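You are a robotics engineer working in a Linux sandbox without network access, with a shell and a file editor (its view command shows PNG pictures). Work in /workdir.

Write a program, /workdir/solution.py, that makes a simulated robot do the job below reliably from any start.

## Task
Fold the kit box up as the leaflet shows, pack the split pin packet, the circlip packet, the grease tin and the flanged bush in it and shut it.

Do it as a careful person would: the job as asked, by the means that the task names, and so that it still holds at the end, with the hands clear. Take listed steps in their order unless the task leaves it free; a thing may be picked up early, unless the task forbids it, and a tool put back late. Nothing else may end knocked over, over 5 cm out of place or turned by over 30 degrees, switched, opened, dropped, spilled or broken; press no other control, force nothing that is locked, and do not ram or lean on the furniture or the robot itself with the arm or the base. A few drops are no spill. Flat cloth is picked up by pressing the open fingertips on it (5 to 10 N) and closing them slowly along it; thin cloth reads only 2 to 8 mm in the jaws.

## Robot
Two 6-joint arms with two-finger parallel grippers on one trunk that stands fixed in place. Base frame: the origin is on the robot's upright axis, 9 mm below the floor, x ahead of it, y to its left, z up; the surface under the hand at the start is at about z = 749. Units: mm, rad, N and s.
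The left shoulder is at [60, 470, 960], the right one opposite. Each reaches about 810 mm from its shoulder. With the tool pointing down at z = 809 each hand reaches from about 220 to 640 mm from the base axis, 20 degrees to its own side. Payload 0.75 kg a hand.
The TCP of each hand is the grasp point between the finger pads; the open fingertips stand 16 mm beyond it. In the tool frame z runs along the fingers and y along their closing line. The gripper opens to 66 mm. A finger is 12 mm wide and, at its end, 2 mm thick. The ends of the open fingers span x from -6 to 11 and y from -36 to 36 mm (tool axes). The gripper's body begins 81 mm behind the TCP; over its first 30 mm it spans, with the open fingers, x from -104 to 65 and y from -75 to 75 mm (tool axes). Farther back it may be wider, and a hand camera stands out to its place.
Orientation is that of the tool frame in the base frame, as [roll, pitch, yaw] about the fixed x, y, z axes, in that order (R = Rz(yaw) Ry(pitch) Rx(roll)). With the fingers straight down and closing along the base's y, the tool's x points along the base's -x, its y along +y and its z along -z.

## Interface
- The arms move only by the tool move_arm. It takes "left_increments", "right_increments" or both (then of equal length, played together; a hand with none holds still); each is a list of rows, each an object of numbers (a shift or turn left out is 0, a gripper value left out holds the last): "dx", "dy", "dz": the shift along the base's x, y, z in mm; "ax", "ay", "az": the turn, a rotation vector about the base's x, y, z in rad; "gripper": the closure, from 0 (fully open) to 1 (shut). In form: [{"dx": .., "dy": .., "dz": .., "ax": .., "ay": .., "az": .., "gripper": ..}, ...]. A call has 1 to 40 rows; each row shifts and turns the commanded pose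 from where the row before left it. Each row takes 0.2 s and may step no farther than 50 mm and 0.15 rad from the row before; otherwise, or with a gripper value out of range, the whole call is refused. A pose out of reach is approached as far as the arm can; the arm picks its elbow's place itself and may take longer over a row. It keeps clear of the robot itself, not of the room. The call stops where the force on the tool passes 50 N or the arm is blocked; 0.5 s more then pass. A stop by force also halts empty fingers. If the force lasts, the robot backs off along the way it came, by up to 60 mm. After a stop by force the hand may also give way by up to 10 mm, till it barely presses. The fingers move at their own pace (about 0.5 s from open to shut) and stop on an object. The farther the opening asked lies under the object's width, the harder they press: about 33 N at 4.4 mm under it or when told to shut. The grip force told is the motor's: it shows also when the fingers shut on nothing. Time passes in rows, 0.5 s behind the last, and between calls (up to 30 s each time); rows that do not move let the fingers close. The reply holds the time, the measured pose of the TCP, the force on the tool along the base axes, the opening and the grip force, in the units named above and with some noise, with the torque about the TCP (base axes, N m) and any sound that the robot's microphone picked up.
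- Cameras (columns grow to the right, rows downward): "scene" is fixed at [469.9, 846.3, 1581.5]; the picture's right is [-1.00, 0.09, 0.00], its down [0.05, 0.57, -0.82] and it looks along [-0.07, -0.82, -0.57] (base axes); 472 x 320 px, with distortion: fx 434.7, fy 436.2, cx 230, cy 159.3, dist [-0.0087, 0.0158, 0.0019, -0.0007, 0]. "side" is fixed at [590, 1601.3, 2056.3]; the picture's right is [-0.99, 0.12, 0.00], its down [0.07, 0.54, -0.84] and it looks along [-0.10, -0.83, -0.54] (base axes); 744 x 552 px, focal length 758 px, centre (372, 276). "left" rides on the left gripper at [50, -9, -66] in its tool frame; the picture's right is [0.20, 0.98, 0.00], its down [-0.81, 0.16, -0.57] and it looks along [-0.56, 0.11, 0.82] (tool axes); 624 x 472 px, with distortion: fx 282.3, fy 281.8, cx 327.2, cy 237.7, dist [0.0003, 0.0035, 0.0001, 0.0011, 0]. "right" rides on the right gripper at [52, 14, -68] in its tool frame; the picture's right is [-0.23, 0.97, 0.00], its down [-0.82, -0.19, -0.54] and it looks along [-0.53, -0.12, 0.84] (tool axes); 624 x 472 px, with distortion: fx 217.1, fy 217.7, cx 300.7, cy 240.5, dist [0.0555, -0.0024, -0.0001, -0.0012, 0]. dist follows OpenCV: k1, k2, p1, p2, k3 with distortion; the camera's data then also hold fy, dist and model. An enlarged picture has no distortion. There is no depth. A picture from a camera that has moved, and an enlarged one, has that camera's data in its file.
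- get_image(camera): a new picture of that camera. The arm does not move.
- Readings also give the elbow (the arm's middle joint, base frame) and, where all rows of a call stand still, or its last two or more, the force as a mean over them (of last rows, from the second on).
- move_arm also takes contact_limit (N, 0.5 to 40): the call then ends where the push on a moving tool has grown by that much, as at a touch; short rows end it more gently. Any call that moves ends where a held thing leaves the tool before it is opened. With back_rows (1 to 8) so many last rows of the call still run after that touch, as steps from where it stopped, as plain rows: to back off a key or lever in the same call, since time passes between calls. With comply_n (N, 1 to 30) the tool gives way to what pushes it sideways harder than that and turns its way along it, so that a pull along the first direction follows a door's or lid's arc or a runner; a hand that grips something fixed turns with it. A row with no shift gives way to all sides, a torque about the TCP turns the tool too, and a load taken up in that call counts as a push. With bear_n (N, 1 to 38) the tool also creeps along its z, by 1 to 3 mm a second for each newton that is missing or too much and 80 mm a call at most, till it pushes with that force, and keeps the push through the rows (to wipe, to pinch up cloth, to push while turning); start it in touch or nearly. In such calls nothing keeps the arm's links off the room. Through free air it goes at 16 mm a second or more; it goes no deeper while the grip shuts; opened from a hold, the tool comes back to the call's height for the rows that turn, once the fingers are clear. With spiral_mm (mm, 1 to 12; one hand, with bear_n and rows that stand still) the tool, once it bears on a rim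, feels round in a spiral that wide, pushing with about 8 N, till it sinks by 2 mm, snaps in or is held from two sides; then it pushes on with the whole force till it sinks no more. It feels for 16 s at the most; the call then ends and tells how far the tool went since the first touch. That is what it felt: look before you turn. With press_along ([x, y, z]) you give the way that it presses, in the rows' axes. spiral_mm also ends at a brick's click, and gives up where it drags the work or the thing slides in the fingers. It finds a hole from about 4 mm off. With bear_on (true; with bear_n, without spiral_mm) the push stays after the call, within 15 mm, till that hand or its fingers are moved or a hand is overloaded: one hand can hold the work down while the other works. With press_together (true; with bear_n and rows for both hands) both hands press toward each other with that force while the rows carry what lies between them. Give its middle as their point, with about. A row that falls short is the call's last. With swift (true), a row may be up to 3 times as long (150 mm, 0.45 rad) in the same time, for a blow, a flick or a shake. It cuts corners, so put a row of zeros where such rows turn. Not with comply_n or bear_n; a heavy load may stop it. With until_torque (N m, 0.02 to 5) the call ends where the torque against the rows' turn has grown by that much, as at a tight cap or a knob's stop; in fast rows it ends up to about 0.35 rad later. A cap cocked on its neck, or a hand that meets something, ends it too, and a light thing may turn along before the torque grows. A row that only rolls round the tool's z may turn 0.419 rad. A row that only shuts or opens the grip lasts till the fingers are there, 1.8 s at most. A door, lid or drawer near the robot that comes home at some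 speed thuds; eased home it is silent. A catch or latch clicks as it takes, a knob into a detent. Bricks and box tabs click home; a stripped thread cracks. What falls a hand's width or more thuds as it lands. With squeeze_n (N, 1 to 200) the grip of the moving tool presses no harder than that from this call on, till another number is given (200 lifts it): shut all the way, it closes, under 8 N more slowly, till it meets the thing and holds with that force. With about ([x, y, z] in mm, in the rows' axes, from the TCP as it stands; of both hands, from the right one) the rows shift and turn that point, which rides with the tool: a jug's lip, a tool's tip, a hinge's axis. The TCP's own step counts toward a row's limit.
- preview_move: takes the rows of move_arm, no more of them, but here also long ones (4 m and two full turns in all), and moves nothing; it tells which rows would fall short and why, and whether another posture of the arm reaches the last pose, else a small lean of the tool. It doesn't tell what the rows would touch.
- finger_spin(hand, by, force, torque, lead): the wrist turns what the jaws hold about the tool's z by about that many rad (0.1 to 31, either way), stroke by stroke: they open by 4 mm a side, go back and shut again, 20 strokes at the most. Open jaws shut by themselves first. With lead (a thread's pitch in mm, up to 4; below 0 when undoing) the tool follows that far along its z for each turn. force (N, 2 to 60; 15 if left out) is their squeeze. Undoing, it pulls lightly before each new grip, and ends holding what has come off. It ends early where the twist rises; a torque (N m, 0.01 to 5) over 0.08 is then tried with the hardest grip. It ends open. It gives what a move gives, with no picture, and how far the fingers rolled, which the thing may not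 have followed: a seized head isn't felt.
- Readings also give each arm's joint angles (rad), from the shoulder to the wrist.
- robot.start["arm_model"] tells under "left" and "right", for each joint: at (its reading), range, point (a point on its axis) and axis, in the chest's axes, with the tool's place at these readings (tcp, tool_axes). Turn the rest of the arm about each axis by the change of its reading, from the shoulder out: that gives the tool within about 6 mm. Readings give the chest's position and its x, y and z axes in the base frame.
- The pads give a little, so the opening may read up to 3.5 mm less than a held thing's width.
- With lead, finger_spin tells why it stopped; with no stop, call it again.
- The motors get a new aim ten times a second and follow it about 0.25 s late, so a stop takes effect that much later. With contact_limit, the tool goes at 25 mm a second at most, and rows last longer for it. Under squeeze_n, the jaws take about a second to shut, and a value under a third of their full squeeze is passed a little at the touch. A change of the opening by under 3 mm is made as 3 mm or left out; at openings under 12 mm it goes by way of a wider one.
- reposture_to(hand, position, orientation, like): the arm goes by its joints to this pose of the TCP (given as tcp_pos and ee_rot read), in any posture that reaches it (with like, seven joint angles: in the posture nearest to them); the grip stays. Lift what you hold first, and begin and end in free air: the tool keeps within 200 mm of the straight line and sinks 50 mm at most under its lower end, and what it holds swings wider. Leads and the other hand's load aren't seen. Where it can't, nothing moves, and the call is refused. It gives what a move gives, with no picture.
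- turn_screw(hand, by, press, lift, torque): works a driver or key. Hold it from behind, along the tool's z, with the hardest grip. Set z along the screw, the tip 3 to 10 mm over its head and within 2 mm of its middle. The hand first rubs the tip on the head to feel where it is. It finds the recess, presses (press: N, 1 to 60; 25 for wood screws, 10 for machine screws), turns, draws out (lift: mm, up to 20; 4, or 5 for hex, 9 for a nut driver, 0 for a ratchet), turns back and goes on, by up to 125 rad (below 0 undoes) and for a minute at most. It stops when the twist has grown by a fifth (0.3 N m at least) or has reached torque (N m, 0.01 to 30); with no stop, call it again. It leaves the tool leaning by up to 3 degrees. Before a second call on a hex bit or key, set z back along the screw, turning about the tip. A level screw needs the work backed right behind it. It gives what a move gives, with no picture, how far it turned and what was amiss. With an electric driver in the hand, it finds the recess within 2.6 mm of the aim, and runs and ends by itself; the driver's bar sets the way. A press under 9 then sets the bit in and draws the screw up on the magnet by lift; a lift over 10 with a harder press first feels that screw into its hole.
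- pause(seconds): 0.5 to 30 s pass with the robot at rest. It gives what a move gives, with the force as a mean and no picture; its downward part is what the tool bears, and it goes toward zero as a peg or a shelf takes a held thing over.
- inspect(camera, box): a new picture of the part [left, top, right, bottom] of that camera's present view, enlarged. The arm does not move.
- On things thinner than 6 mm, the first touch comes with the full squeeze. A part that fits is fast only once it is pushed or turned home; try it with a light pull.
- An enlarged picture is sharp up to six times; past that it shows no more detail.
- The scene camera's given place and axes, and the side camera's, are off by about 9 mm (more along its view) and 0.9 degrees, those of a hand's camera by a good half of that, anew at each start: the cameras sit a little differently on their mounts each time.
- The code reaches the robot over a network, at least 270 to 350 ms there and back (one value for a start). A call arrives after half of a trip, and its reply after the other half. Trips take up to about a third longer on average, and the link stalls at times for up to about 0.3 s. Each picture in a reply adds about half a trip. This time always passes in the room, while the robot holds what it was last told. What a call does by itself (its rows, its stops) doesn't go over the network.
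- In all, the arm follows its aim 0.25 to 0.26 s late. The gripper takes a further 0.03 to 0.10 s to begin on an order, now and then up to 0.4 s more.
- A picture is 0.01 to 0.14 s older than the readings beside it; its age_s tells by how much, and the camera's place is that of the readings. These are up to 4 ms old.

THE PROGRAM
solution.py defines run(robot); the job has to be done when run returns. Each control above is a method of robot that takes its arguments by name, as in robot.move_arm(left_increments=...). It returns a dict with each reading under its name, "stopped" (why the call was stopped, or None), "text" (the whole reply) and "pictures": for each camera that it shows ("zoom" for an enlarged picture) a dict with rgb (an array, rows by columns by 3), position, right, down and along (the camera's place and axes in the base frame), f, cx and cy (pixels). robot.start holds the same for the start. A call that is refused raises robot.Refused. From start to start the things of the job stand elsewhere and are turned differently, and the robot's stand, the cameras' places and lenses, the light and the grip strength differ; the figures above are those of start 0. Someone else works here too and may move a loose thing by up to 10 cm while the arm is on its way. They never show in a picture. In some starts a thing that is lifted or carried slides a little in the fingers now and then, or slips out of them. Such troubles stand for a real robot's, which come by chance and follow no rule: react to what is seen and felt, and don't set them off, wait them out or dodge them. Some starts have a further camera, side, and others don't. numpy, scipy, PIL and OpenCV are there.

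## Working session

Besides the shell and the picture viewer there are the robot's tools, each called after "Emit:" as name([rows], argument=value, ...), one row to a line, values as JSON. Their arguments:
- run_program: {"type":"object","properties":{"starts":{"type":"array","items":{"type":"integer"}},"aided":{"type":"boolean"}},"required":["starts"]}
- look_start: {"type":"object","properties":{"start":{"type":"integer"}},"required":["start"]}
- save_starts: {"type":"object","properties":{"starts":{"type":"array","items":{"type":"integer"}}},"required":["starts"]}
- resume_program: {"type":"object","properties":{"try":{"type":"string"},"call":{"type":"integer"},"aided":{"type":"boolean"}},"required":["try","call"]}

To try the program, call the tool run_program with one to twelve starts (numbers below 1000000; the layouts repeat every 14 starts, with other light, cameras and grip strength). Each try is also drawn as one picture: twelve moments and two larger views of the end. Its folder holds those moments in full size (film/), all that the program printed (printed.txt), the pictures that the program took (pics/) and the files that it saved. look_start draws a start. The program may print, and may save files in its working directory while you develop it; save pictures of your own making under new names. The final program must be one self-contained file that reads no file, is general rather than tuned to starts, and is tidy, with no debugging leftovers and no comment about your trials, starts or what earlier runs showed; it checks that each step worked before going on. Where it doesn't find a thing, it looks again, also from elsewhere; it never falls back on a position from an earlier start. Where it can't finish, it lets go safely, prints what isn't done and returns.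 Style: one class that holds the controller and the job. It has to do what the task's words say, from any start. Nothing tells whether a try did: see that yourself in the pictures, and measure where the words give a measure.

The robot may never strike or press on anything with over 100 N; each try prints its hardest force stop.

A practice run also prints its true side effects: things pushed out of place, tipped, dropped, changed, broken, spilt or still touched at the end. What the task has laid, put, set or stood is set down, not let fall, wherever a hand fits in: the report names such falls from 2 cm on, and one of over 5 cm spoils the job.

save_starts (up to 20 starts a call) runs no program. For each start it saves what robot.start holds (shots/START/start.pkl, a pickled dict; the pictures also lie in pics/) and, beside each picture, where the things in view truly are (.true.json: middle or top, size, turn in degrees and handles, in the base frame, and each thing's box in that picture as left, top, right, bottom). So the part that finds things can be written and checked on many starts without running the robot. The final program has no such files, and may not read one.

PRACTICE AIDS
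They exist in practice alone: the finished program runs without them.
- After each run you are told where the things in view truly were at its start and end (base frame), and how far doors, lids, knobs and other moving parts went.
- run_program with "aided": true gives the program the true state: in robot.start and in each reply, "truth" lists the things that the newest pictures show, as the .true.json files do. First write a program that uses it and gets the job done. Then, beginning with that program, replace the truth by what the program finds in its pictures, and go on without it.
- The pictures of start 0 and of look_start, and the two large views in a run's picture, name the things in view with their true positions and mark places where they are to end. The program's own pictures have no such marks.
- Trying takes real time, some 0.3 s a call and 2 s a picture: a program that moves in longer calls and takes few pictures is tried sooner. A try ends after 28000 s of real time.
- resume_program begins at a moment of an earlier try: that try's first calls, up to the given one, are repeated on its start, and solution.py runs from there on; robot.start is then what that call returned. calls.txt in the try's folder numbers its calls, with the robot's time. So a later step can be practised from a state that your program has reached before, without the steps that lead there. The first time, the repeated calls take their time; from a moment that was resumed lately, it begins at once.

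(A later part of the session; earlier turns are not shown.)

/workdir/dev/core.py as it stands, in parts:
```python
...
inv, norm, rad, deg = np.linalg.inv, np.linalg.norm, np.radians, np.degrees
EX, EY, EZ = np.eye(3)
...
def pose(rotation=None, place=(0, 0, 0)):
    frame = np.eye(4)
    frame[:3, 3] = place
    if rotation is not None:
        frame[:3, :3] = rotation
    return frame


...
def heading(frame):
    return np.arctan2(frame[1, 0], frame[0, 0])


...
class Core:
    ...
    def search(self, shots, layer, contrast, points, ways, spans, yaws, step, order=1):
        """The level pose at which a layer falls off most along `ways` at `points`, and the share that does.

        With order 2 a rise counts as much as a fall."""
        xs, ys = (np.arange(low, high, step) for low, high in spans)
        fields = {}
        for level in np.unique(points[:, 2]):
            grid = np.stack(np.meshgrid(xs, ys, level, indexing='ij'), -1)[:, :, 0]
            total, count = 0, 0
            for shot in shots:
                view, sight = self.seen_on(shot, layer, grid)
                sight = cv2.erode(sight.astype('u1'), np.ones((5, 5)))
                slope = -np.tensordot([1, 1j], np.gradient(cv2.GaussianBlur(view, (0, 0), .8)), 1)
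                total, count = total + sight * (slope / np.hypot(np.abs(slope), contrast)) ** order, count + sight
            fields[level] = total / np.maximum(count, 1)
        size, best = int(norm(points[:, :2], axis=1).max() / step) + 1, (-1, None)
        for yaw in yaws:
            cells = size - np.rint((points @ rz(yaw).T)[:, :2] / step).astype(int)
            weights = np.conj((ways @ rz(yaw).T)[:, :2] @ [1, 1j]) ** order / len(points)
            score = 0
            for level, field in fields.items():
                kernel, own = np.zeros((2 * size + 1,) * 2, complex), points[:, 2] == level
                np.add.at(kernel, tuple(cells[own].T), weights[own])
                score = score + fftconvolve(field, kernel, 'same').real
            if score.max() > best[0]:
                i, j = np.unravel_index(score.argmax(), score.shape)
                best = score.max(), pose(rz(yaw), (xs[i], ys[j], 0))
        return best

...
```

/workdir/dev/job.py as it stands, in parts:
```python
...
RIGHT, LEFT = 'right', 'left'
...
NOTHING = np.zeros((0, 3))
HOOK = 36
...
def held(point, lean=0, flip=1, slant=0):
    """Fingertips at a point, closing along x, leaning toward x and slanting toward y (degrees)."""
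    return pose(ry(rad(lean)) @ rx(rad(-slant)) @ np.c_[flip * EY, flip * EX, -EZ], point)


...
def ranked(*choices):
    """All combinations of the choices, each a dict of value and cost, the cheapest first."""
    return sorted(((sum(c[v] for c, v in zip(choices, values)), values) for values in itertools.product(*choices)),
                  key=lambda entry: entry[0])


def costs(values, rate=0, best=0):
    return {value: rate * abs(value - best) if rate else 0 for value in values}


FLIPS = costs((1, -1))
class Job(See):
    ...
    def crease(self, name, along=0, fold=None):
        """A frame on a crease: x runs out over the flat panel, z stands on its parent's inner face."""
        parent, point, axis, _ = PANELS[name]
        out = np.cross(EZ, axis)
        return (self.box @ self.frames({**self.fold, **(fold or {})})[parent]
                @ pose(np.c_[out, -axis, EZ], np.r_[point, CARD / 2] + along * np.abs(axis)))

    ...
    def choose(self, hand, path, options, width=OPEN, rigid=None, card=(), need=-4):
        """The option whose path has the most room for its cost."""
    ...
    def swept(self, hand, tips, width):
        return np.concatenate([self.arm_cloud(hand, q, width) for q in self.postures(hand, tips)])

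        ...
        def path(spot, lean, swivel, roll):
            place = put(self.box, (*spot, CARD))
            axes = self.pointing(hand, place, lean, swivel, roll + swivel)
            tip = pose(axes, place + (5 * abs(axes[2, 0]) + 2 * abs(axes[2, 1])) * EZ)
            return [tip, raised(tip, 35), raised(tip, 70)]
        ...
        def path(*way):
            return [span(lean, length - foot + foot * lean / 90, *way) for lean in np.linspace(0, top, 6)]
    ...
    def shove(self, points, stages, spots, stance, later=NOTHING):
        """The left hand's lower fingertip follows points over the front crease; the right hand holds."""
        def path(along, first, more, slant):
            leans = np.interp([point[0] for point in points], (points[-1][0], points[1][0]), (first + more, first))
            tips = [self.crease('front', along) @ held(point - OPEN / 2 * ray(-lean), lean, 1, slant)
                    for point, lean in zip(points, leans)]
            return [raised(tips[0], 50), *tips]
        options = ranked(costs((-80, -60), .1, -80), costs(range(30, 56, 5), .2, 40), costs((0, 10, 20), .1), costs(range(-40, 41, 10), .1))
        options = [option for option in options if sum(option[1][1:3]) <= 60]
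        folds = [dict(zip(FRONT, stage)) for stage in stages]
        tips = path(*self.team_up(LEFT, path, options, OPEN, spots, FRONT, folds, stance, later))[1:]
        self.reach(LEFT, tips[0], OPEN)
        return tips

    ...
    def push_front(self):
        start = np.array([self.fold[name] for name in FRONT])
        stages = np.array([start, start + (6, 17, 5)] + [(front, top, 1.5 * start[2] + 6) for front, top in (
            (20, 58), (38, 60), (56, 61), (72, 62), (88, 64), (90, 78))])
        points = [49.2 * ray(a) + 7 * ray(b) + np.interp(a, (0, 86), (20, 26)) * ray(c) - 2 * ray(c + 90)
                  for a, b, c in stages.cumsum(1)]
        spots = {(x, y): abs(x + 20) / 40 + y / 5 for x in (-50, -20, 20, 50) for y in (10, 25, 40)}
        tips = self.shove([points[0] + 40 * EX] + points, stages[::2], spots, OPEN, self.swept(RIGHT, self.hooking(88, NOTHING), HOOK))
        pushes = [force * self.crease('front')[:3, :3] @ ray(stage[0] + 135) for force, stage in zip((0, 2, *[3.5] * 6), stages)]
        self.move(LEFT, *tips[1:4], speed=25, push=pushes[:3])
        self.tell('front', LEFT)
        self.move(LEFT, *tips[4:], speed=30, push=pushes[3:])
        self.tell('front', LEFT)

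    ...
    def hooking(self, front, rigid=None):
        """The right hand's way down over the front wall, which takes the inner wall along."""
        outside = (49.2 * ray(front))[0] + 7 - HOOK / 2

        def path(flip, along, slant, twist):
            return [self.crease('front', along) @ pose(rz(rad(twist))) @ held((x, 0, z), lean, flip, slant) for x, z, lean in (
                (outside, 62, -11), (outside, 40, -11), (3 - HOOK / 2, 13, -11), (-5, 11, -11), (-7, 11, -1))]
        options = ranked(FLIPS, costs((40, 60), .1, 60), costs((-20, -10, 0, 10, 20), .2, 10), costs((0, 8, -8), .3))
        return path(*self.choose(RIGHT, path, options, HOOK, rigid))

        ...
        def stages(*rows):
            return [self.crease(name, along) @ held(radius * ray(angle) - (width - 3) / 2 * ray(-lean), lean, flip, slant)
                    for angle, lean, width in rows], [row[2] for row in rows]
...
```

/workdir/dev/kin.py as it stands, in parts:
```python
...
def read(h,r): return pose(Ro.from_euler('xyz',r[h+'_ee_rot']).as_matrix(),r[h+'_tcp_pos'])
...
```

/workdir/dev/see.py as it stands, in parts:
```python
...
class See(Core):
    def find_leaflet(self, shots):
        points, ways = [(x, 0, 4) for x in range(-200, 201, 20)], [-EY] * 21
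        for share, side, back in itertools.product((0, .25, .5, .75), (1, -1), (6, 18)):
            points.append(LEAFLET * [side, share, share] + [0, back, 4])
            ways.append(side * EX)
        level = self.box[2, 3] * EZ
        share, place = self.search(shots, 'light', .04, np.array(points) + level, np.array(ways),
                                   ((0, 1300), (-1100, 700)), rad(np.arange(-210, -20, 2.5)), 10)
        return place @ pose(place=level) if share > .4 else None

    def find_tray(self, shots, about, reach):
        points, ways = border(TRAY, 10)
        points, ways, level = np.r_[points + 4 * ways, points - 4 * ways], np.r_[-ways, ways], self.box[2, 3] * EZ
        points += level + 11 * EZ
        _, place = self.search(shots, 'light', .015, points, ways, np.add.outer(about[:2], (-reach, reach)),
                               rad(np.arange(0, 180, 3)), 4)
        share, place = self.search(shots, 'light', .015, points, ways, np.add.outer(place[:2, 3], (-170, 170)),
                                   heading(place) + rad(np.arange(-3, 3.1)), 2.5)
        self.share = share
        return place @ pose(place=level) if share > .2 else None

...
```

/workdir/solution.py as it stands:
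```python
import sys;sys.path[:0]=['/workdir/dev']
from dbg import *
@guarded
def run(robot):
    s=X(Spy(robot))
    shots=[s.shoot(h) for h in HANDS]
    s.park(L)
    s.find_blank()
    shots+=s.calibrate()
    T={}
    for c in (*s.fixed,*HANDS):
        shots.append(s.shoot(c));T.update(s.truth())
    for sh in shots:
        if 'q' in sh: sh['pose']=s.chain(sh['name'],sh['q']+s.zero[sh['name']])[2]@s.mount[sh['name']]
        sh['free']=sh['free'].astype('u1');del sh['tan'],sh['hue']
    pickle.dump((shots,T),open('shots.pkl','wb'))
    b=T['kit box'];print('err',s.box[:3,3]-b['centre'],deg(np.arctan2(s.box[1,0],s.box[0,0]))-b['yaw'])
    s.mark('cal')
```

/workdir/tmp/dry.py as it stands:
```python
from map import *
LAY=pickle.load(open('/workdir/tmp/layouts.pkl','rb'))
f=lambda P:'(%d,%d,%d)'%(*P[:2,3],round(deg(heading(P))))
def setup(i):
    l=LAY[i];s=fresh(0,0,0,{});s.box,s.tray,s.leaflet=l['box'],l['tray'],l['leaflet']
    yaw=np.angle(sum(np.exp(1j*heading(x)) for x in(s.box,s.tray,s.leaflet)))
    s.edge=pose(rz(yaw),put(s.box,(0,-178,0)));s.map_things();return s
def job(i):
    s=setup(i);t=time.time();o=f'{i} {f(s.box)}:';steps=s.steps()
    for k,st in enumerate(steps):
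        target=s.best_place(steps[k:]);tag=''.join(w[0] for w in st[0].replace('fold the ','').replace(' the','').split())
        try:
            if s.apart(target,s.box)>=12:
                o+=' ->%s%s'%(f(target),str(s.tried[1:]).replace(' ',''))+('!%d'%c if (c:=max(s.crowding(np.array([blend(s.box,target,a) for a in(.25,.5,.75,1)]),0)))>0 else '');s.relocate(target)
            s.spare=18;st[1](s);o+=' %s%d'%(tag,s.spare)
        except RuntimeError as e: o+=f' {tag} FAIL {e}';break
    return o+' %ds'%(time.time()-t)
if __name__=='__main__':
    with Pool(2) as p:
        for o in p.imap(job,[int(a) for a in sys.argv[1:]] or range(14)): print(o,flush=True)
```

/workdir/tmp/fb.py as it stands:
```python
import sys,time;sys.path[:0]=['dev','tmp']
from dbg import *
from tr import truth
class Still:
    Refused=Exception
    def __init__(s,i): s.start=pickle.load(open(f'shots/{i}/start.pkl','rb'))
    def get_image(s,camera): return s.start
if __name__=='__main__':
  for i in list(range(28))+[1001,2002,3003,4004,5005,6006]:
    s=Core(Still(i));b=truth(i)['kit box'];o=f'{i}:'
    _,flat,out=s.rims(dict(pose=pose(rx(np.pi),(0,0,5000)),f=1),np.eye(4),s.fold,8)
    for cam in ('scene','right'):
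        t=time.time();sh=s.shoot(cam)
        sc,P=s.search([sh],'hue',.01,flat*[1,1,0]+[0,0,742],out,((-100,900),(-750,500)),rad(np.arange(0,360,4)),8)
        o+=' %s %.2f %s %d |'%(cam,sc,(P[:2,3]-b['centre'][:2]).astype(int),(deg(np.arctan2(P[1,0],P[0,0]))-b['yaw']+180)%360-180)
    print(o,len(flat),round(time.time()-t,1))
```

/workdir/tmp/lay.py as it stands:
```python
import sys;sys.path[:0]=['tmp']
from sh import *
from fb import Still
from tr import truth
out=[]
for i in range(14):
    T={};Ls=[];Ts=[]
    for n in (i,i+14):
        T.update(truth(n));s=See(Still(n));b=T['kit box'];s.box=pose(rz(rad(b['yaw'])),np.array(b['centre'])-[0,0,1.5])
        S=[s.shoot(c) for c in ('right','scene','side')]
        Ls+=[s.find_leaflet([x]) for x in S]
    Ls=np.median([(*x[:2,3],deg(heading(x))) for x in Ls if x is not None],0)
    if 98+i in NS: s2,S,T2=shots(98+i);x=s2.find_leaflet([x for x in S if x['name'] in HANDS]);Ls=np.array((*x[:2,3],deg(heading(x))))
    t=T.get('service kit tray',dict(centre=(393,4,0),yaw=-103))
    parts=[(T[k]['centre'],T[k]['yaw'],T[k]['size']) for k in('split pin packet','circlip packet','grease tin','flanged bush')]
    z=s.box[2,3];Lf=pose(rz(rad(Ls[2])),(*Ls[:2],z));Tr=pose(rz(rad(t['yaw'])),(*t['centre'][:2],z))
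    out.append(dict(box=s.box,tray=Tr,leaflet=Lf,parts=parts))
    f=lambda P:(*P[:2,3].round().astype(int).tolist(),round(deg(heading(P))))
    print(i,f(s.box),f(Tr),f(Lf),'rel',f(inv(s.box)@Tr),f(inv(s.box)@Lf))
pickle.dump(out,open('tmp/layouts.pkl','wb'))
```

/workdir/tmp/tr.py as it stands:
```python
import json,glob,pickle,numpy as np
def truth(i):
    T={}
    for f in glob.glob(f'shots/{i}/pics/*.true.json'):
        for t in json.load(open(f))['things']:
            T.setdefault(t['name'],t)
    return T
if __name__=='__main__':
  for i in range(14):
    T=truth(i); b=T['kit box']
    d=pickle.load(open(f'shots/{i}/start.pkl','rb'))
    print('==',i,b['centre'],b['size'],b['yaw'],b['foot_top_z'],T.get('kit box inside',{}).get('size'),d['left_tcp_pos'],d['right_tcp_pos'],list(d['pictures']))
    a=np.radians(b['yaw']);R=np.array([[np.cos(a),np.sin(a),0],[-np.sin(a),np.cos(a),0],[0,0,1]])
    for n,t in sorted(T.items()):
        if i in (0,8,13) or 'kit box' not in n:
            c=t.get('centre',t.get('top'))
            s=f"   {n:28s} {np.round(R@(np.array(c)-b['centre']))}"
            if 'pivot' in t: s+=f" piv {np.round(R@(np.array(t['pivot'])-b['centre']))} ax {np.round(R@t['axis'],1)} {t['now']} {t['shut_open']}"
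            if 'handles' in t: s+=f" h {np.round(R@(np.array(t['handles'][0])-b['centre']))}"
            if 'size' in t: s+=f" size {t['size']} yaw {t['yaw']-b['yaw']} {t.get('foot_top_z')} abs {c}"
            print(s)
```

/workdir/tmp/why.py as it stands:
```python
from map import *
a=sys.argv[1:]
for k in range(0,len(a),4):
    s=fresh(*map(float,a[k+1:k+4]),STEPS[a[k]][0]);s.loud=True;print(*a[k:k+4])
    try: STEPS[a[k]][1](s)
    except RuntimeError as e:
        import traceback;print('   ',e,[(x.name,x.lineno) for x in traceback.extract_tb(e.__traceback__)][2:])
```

```bash
cd /workdir && python3 - <<'EOF'
s=open('dev/see.py').read()
a=s.index("    def find_leaflet");b=s.index("    def find_tray")
s=s[:a]+'''    def find_leaflet(self, shots):
        """The middle of the leaflet's foot, by its bright border and its dark drawings."""
        marks = [(x, 4, 0, -1) for x in range(-200, 201, 20)]
        marks += [(210 * side, up, side, 0) for side in (1, -1) for up in (17, 50, 85, 145, 230)] * 2
        marks += [(x, up, 0, way) for x in range(60, 141, 20) for up, way in ((17, 1), (85, -1))]
        marks += [(middle + side * half, up, -side, 0) for side in (1, -1) for middle, half, up in (
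            (100, 48, 50), (-100, 56, 50), (-52, 34, 145), (50, 30, 145), (150, 45, 145), (-150, 42, 230))]
        x, up, *ways = np.array(marks, float).T
        level = self.box[2, 3] * EZ
        share, place = self.search(shots, 'light', .04, np.c_[x, up / 2, up * .866] + level, np.c_[(*ways, 0 * x)],
                                   ((0, 1200), (-1000, 600)), rad(np.arange(-210, -20, 2.5)), 8)
        self.share = share
        return place @ pose(place=level) if share > .3 else None

'''+s[b:]
open('dev/see.py','w').write(s)
s=open('dev/core.py').read()
s=s.replace("fields[level] = total / np.maximum(count, 1)","fields[level] = total / np.maximum(count, len(shots) ** .5)")
open('dev/core.py','w').write(s)
s=open('tmp/lay.py').read()
s=s.replace("Ls+=[s.find_leaflet([x]) for x in S]","Ls+=[(s.find_leaflet([x]),s.share) for x in S]")
s=s.replace("Ls=np.median([(*x[:2,3],deg(heading(x))) for x in Ls if x is not None],0)","x,sc=max(Ls,key=lambda a:a[1]);Ls=(*x[:2,3],deg(heading(x)));print(round(sc,2),np.round(Ls),end=' ')")
s=s.replace("Ls=np.array((*x[:2,3],deg(heading(x))))","Ls=np.array((*x[:2,3],deg(heading(x))));print(round(s2.share,2),end=' ')").replace("f(s.box),f(Tr),f(Lf),'rel',f(inv(s.box)@Tr)","f(Lf)")
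open('tmp/lay.py','w').write(s)
EOF
python3 tmp/lay.py; python3 tmp/why.py hook 374 -224 -145 hook 386 -188 -135 hook 398 -248 -120 hook 374 -280 -125 hook 350 -164 -150
```

```text
0.6 [ 376. -544. -145.] 0.71 0 (368, -560, -148) (222, 372, -11)
0.49 [ 328. -600. -158.] 0.81 1 (312, -600, -158) (245, 310, -18)
0.78 [ 488. -544. -138.] 2 (488, -544, -138) (101, 490, 8)
0.52 [ 656. -408. -102.] 0.81 3 (680, -400, -102) (217, 392, -7)
0.74 [ 480. -528. -140.] 4 (480, -528, -140) (225, 344, -19)
0.83 [ 600. -456. -123.] 0.78 5 (600, -440, -125) (209, 357, -4)
0.76 [ 304. -600. -138.] 6 (304, -600, -138) (245, 317, 5)
0.75 [ 656. -544. -105.] 0.83 7 (624, -512, -105) (162, 326, 1)
0.78 [ 560. -480. -135.] 8 (560, -480, -135) (101, 357, -7)
0.77 [ 440. -520. -145.] 9 (440, -520, -145) (233, 295, -16)
0.8 [ 648. -568. -110.] 0.76 10 (656, -560, -110) (235, 315, -13)
0.86 [ 640. -336. -115.] 11 (640, -336, -115) (69, 316, -14)
0.7 [ 664. -264.  -98.] 12 (664, -264, -98) (38, 375, 8)
0.78 [ 680. -408. -105.] 0.85 13 (672, -424, -102) (77, 331, -1)
hook 374 -224 -145
   choose r (1, 60, 0, 0)  18
   choose l (-80, 45, 10, -30) limits 2
   choose r ((20, 10), 15, 90, 180) thing 14
   choose l (-80, 35, 20, -30) limits 2
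   choose r ((20, 10), 15, 90, 180) thing 14
   choose l (-80, 55, 0, -30) limits 2
   choose r ((20, 10), 15, 90, 180) thing 14
   choose l (-80, 40, 20, -30) card -1
   choose r ((20, 10), 15, 90, 180) thing 16
   choose r (1, 60, 10, 0) wrist 12
   choose l ((-70, -63.5, 54), 50, -20, -90) thing 10
hook 386 -188 -135
   choose r (1, 40, 10, 0)  18
   choose l (-80, 40, 0, -30) thing 2
   choose r ((20, 10), 25, 90, 180) card 16
   choose l (-80, 40, 10, -30) thing 3
   choose r ((20, 10), 15, 90, 180) thing 16
   choose l (-80, 40, 0, -40) card 2
   choose r ((20, 10), 25, 90, 180) card 16
   choose l (-80, 45, 0, -30) thing 2
   choose r ((20, 10), 25, 90, 180) card 16
   choose r (1, 60, 10, 0) wrist 16
   choose l ((-70, -63.5, 54), 45, -30, 90) limits 14
hook 398 -248 -120
   choose r (1, 60, 0, 0)  18
   choose l (-80, 40, 0, -40) card 2
   choose r ((20, 25), 0, -60, 0) thing 12
   choose l (-80, 30, 10, -30) thing 3
   choose r ((20, 25), 0, -60, 0) thing 12
   choose l (-80, 45, 0, -40) card 1
   choose r ((20, 25), 0, -60, 0) thing 12
   choose l (-80, 30, 20, -30) wrist 3
   choose r ((20, 40), 0, -60, 0) thing 15
   choose r (-1, 60, 0, 0) limits 17
   choose l ((-70, -63.5, 54), 45, 0, -90) limits 9
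hook 374 -280 -125
   choose r (1, 60, 0, 0)  18
   choose l (-80, 40, 10, -30) wrist 0
   choose r ((20, 25), 0, -60, 0) thing 12
   choose l (-80, 35, 20, -30) card 2
   choose r ((20, 25), 0, -60, 0) thing 13
   choose l (-80, 30, 20, -30) limits 2
   choose r ((20, 25), 0, -60, 0) thing 12
   choose l (-80, 45, 10, -40) card -1
   choose r ((20, 25), 0, -60, 0) thing 13
   choose r (-1, 60, 0, 8) platform 18
   choose l ((-70, -63.5, 54), 50, 0, 90) limits 5
hook 350 -164 -150
   choose r (1, 40, 0, 0)  18
   choose l (-80, 45, 10, -40) thing -2
   choose r ((20, 10), 25, 60, 180)  18
   choose l (-80, 35, 10, -40) thing -2
   choose r ((20, 10), 25, 60, 180)  18
   choose l (-80, 40, 20, -40) thing -2
   choose r ((20, 10), 25, 60, 180)  18
   choose l (-80, 45, 0, -40) thing -3
   choose r ((20, 10), 25, 60, 180)  18
   choose r (1, 40, 10, 8) platform 16
   choose l ((-70, -63.5, 54), 60, -50, 90) thing 7
```

```bash
cd /workdir && python3 - <<'EOF'
s=open('dev/job.py').read()
def rep(a,b):
    global s
    assert s.count(a)==1,(s.count(a),a);s=s.replace(a,b)
rep('''        tips = self.shove([points[0] + 40 * EX] + points, stages[::2], spots, OPEN, self.swept(RIGHT, self.hooking(88, NOTHING), HOOK))
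''','''        hook = self.hooking(88, self.swept(LEFT, [self.crease('front', -70) @ held((-40, 0, 80), 30, 1, -10)], OPEN))
        tips = self.shove([points[0] + 40 * EX] + points, stages[::2], spots, OPEN, self.swept(RIGHT, hook, HOOK))
''')
rep('''ranked(FLIPS, costs((40, 60), .1, 60), costs((-20, -10, 0, 10, 20), .2, 10), costs((0, 8, -8), .3))
        return path(*self.choose(RIGHT, path, options, HOOK, rigid))''','''ranked(FLIPS, costs((40, 55, 70), .1, 55), costs((-10, 0, 10, 20), .2), costs((0, 8, -8), .4))
        options = [option for option in options if option[1][1] + option[1][2] <= 80]
        return path(*self.choose(RIGHT, path, options, HOOK, rigid))''')
rep("costs((0, 10, 20), .1), costs(range(-40, 41, 10), .1))","costs((0, 10, 20), .1), costs(range(-40, 21, 10), .15))")
open('dev/job.py','w').write(s)
EOF
timeout 560 python3 tmp/dry.py
```

```text
0 (269,-138,-136): ->(314,-200,-130)[(8,17)] rs17 ls18 rbe13 lbe18 ->(398,-200,-125)[(8,17)]!3 rfe17 ->(362,-200,-150)[(10,4),(10,-1),(14,4),(14,-99),(16,-99),(16,10)]!6 lfe9 cfw9 ->(386,-188,-130)[(20,-2),(22,9)] lfw8 rw12 ->(314,-164,-140)[(4,17)] lw17 rbw12 sl14 45s
1 (300,-205,-140): ->(314,-260,-130)[(10,17)] rs17 ls18 rbe9 lbe18 ->(398,-248,-120)[(14,18)]!3 rfe17 ->(338,-224,-150)[(10,-2),(10,0),(13,7)] lfe7 cfw11 ->(374,-248,-135)[(31,7)] lfw7 rw12 lw13 ->(326,-200,-135)[(3,15)] rbw15 sl16 31s
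2 (290,-85,-145): ->(326,-152,-135)[(8,18)] rs18 ls15 rbe18 lbe18 ->(398,-200,-135)[(10,18)] rfe18 lfe7 cfw8 lfw4 rw13 ->(326,-188,-135)[(3,14)] lw13 rbw16 sl17 19s
3 (308,-150,-95): rs18 ls11 rbe12 ->(386,-224,-135)[(11,17)] lbe17 rfe5 ->(374,-212,-150)[(3,9)] lfe8 ->(374,-224,-145)[(5,5),(6,-3),(7,-4),(7,-99),(7,11)] cfw11 ->(386,-188,-160)[(8,2),(9,2),(9,-3),(10,-1),(10,-1),(10,-99)] lfw2 rw18 lw15 ->(350,-164,-145)[(3,14)] rbw14 sl18 52s
4 (301,-158,-121): rs18 ls16 rbe9 ->(374,-200,-140)[(28,18)]!18 lbe18 ->(422,-188,-110)[(10,18)] rfe18 ->(362,-200,-150)[(9,8)] lfe8 cfw13 ->(386,-176,-150)[(7,0),(11,3),(12,-1),(15,-99),(19,0),(22,0)] lfw3 rw12 lw9 ->(362,-140,-145)[(2,14)] rbw13 sl18 46s
5 (402,-77,-121): ->(374,-212,-120)[(7,18)] rs18 ls17 rbe18 lbe15 rfe7 ->(374,-212,-150)[(4,9)] lfe9 cfw12 ->(386,-188,-160)[(7,4),(8,6)] lfw6 rw18 lw9 ->(350,-164,-145)[(3,15)] rbw15 sl18 24s
6 (302,-199,-142): ->(302,-212,-125)[(18,18)]!4 rs18 ls9 rbe9 lbe18 ->(410,-248,-120)[(15,17)]!8 rfe16 ->(434,-260,-125)[(11,-99),(13,-99),(16,0),(17,3),(18,9)] lfe8 cfw9 ->(398,-236,-120)[(28,8)] lfw7 ->(326,-188,-135)[(5,17)]!0 rw16 lw10 rbw16 sl17 29s
7 (355,-266,-106): rs18 ls8 ->(374,-236,-105)[(11,7)] rbe7 lbe2 rfe10 ->(350,-296,-145)[(14,11)] lfe10 cfw5 ->(362,-272,-130)[(46,2),(54,-2),(64,2)] lfw2 rw15 lw14 ->(302,-224,-130)[(11,13)] rbw13 sl11 39s
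8 (341,-181,-128): rs18 ls16 rbe16 lbe18 ->(398,-188,-125)[(9,17)] rfe17 ->(374,-212,-150)[(5,10)] lfe9 cfw12 ->(374,-200,-155)[(7,8)] lfw8 rw18 lw13 ->(350,-164,-145)[(3,16)] rbw15 sl17 19s
9 (357,-153,-129): rs14 ls10 rbe18 lbe12 ->(410,-188,-115)[(10,18)] rfe18 ->(338,-176,-150)[(12,-99),(12,-99),(13,-99),(14,-99),(14,4),(15,2)]!1 lfe4 cfw13 ->(374,-152,-160)[(8,2),(8,8)] lfw8 rw18 lw18 ->(362,-128,-145)[(3,15)] rbw14 sl18 31s
10 (372,-288,-97): rs18 ls18 ->(386,-236,-120)[(9,16)] rbe16 lbe16 rfe9 ->(374,-260,-145)[(7,0),(9,7)] lfe6 cfw7 ->(398,-236,-120)[(26,1),(26,5),(29,4),(29,6)] lfw6 ->(326,-200,-135)[(5,16)] rw15 lw11 rbw13 sl16 38s
11 (343,-208,-101): rs18 ->(338,-248,-115)[(15,18)] ls18 ->(350,-224,-115)[(17,6)] rbe6 lbe8 ->(338,-200,-85)[(30,4),(30,0),(32,0),(32,5)] rfe4 ->(338,-272,-165)[(17,4),(19,2),(19,9)] lfe8 ->(338,-284,-165)[(15,5),(17,7)] cfw7 lfw FAIL the hands have no room 40s
12 (314,-124,-106): rs14 ls13 rbe13 ->(386,-212,-145)[(13,18)]!1 lbe18 rfe8 lfe8 cfw10 ->(374,-164,-155)[(7,1),(8,2),(9,2),(9,-3),(10,-1),(10,-2)] lfw2 rw15 lw14 ->(350,-164,-145)[(2,14)] rbw13 sl18 37s
13 (362,-285,-101): rs17 ls17 ->(374,-236,-100)[(14,5)] rbe5 ->(374,-260,-110)[(19,0),(26,0),(28,0),(36,3),(37,7)] lbe6 rfe7 ->(362,-308,-140)[(18,1),(21,8)] lfe8 cfw6 ->(374,-272,-120)[(54,2),(56,2),(63,-2),(65,-99),(65,-99),(65,-99)] lfw2 rw12 lw11 ->(302,-248,-115)[(13,5),(14,10)] rbw10 ->(314,-236,-140)[(3,14)] sl14 56s
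```

```bash
cd /workdir; ls; wc -l dev/*.py; cat solution.py
```

```text
dev
pics
runs
shots
solution.py
start0
tmp
v.sh
   643 dev/core.py
   117 dev/dbg.py
    67 dev/flat.py
   860 dev/job.py
    57 dev/kin.py
   142 dev/see.py
  1886 total
import sys;sys.path[:0]=['/workdir/dev']
from dbg import *
@guarded
def run(robot):
    s=X(Spy(robot))
    s.survey()
    s.anchor()
    s.go()
```

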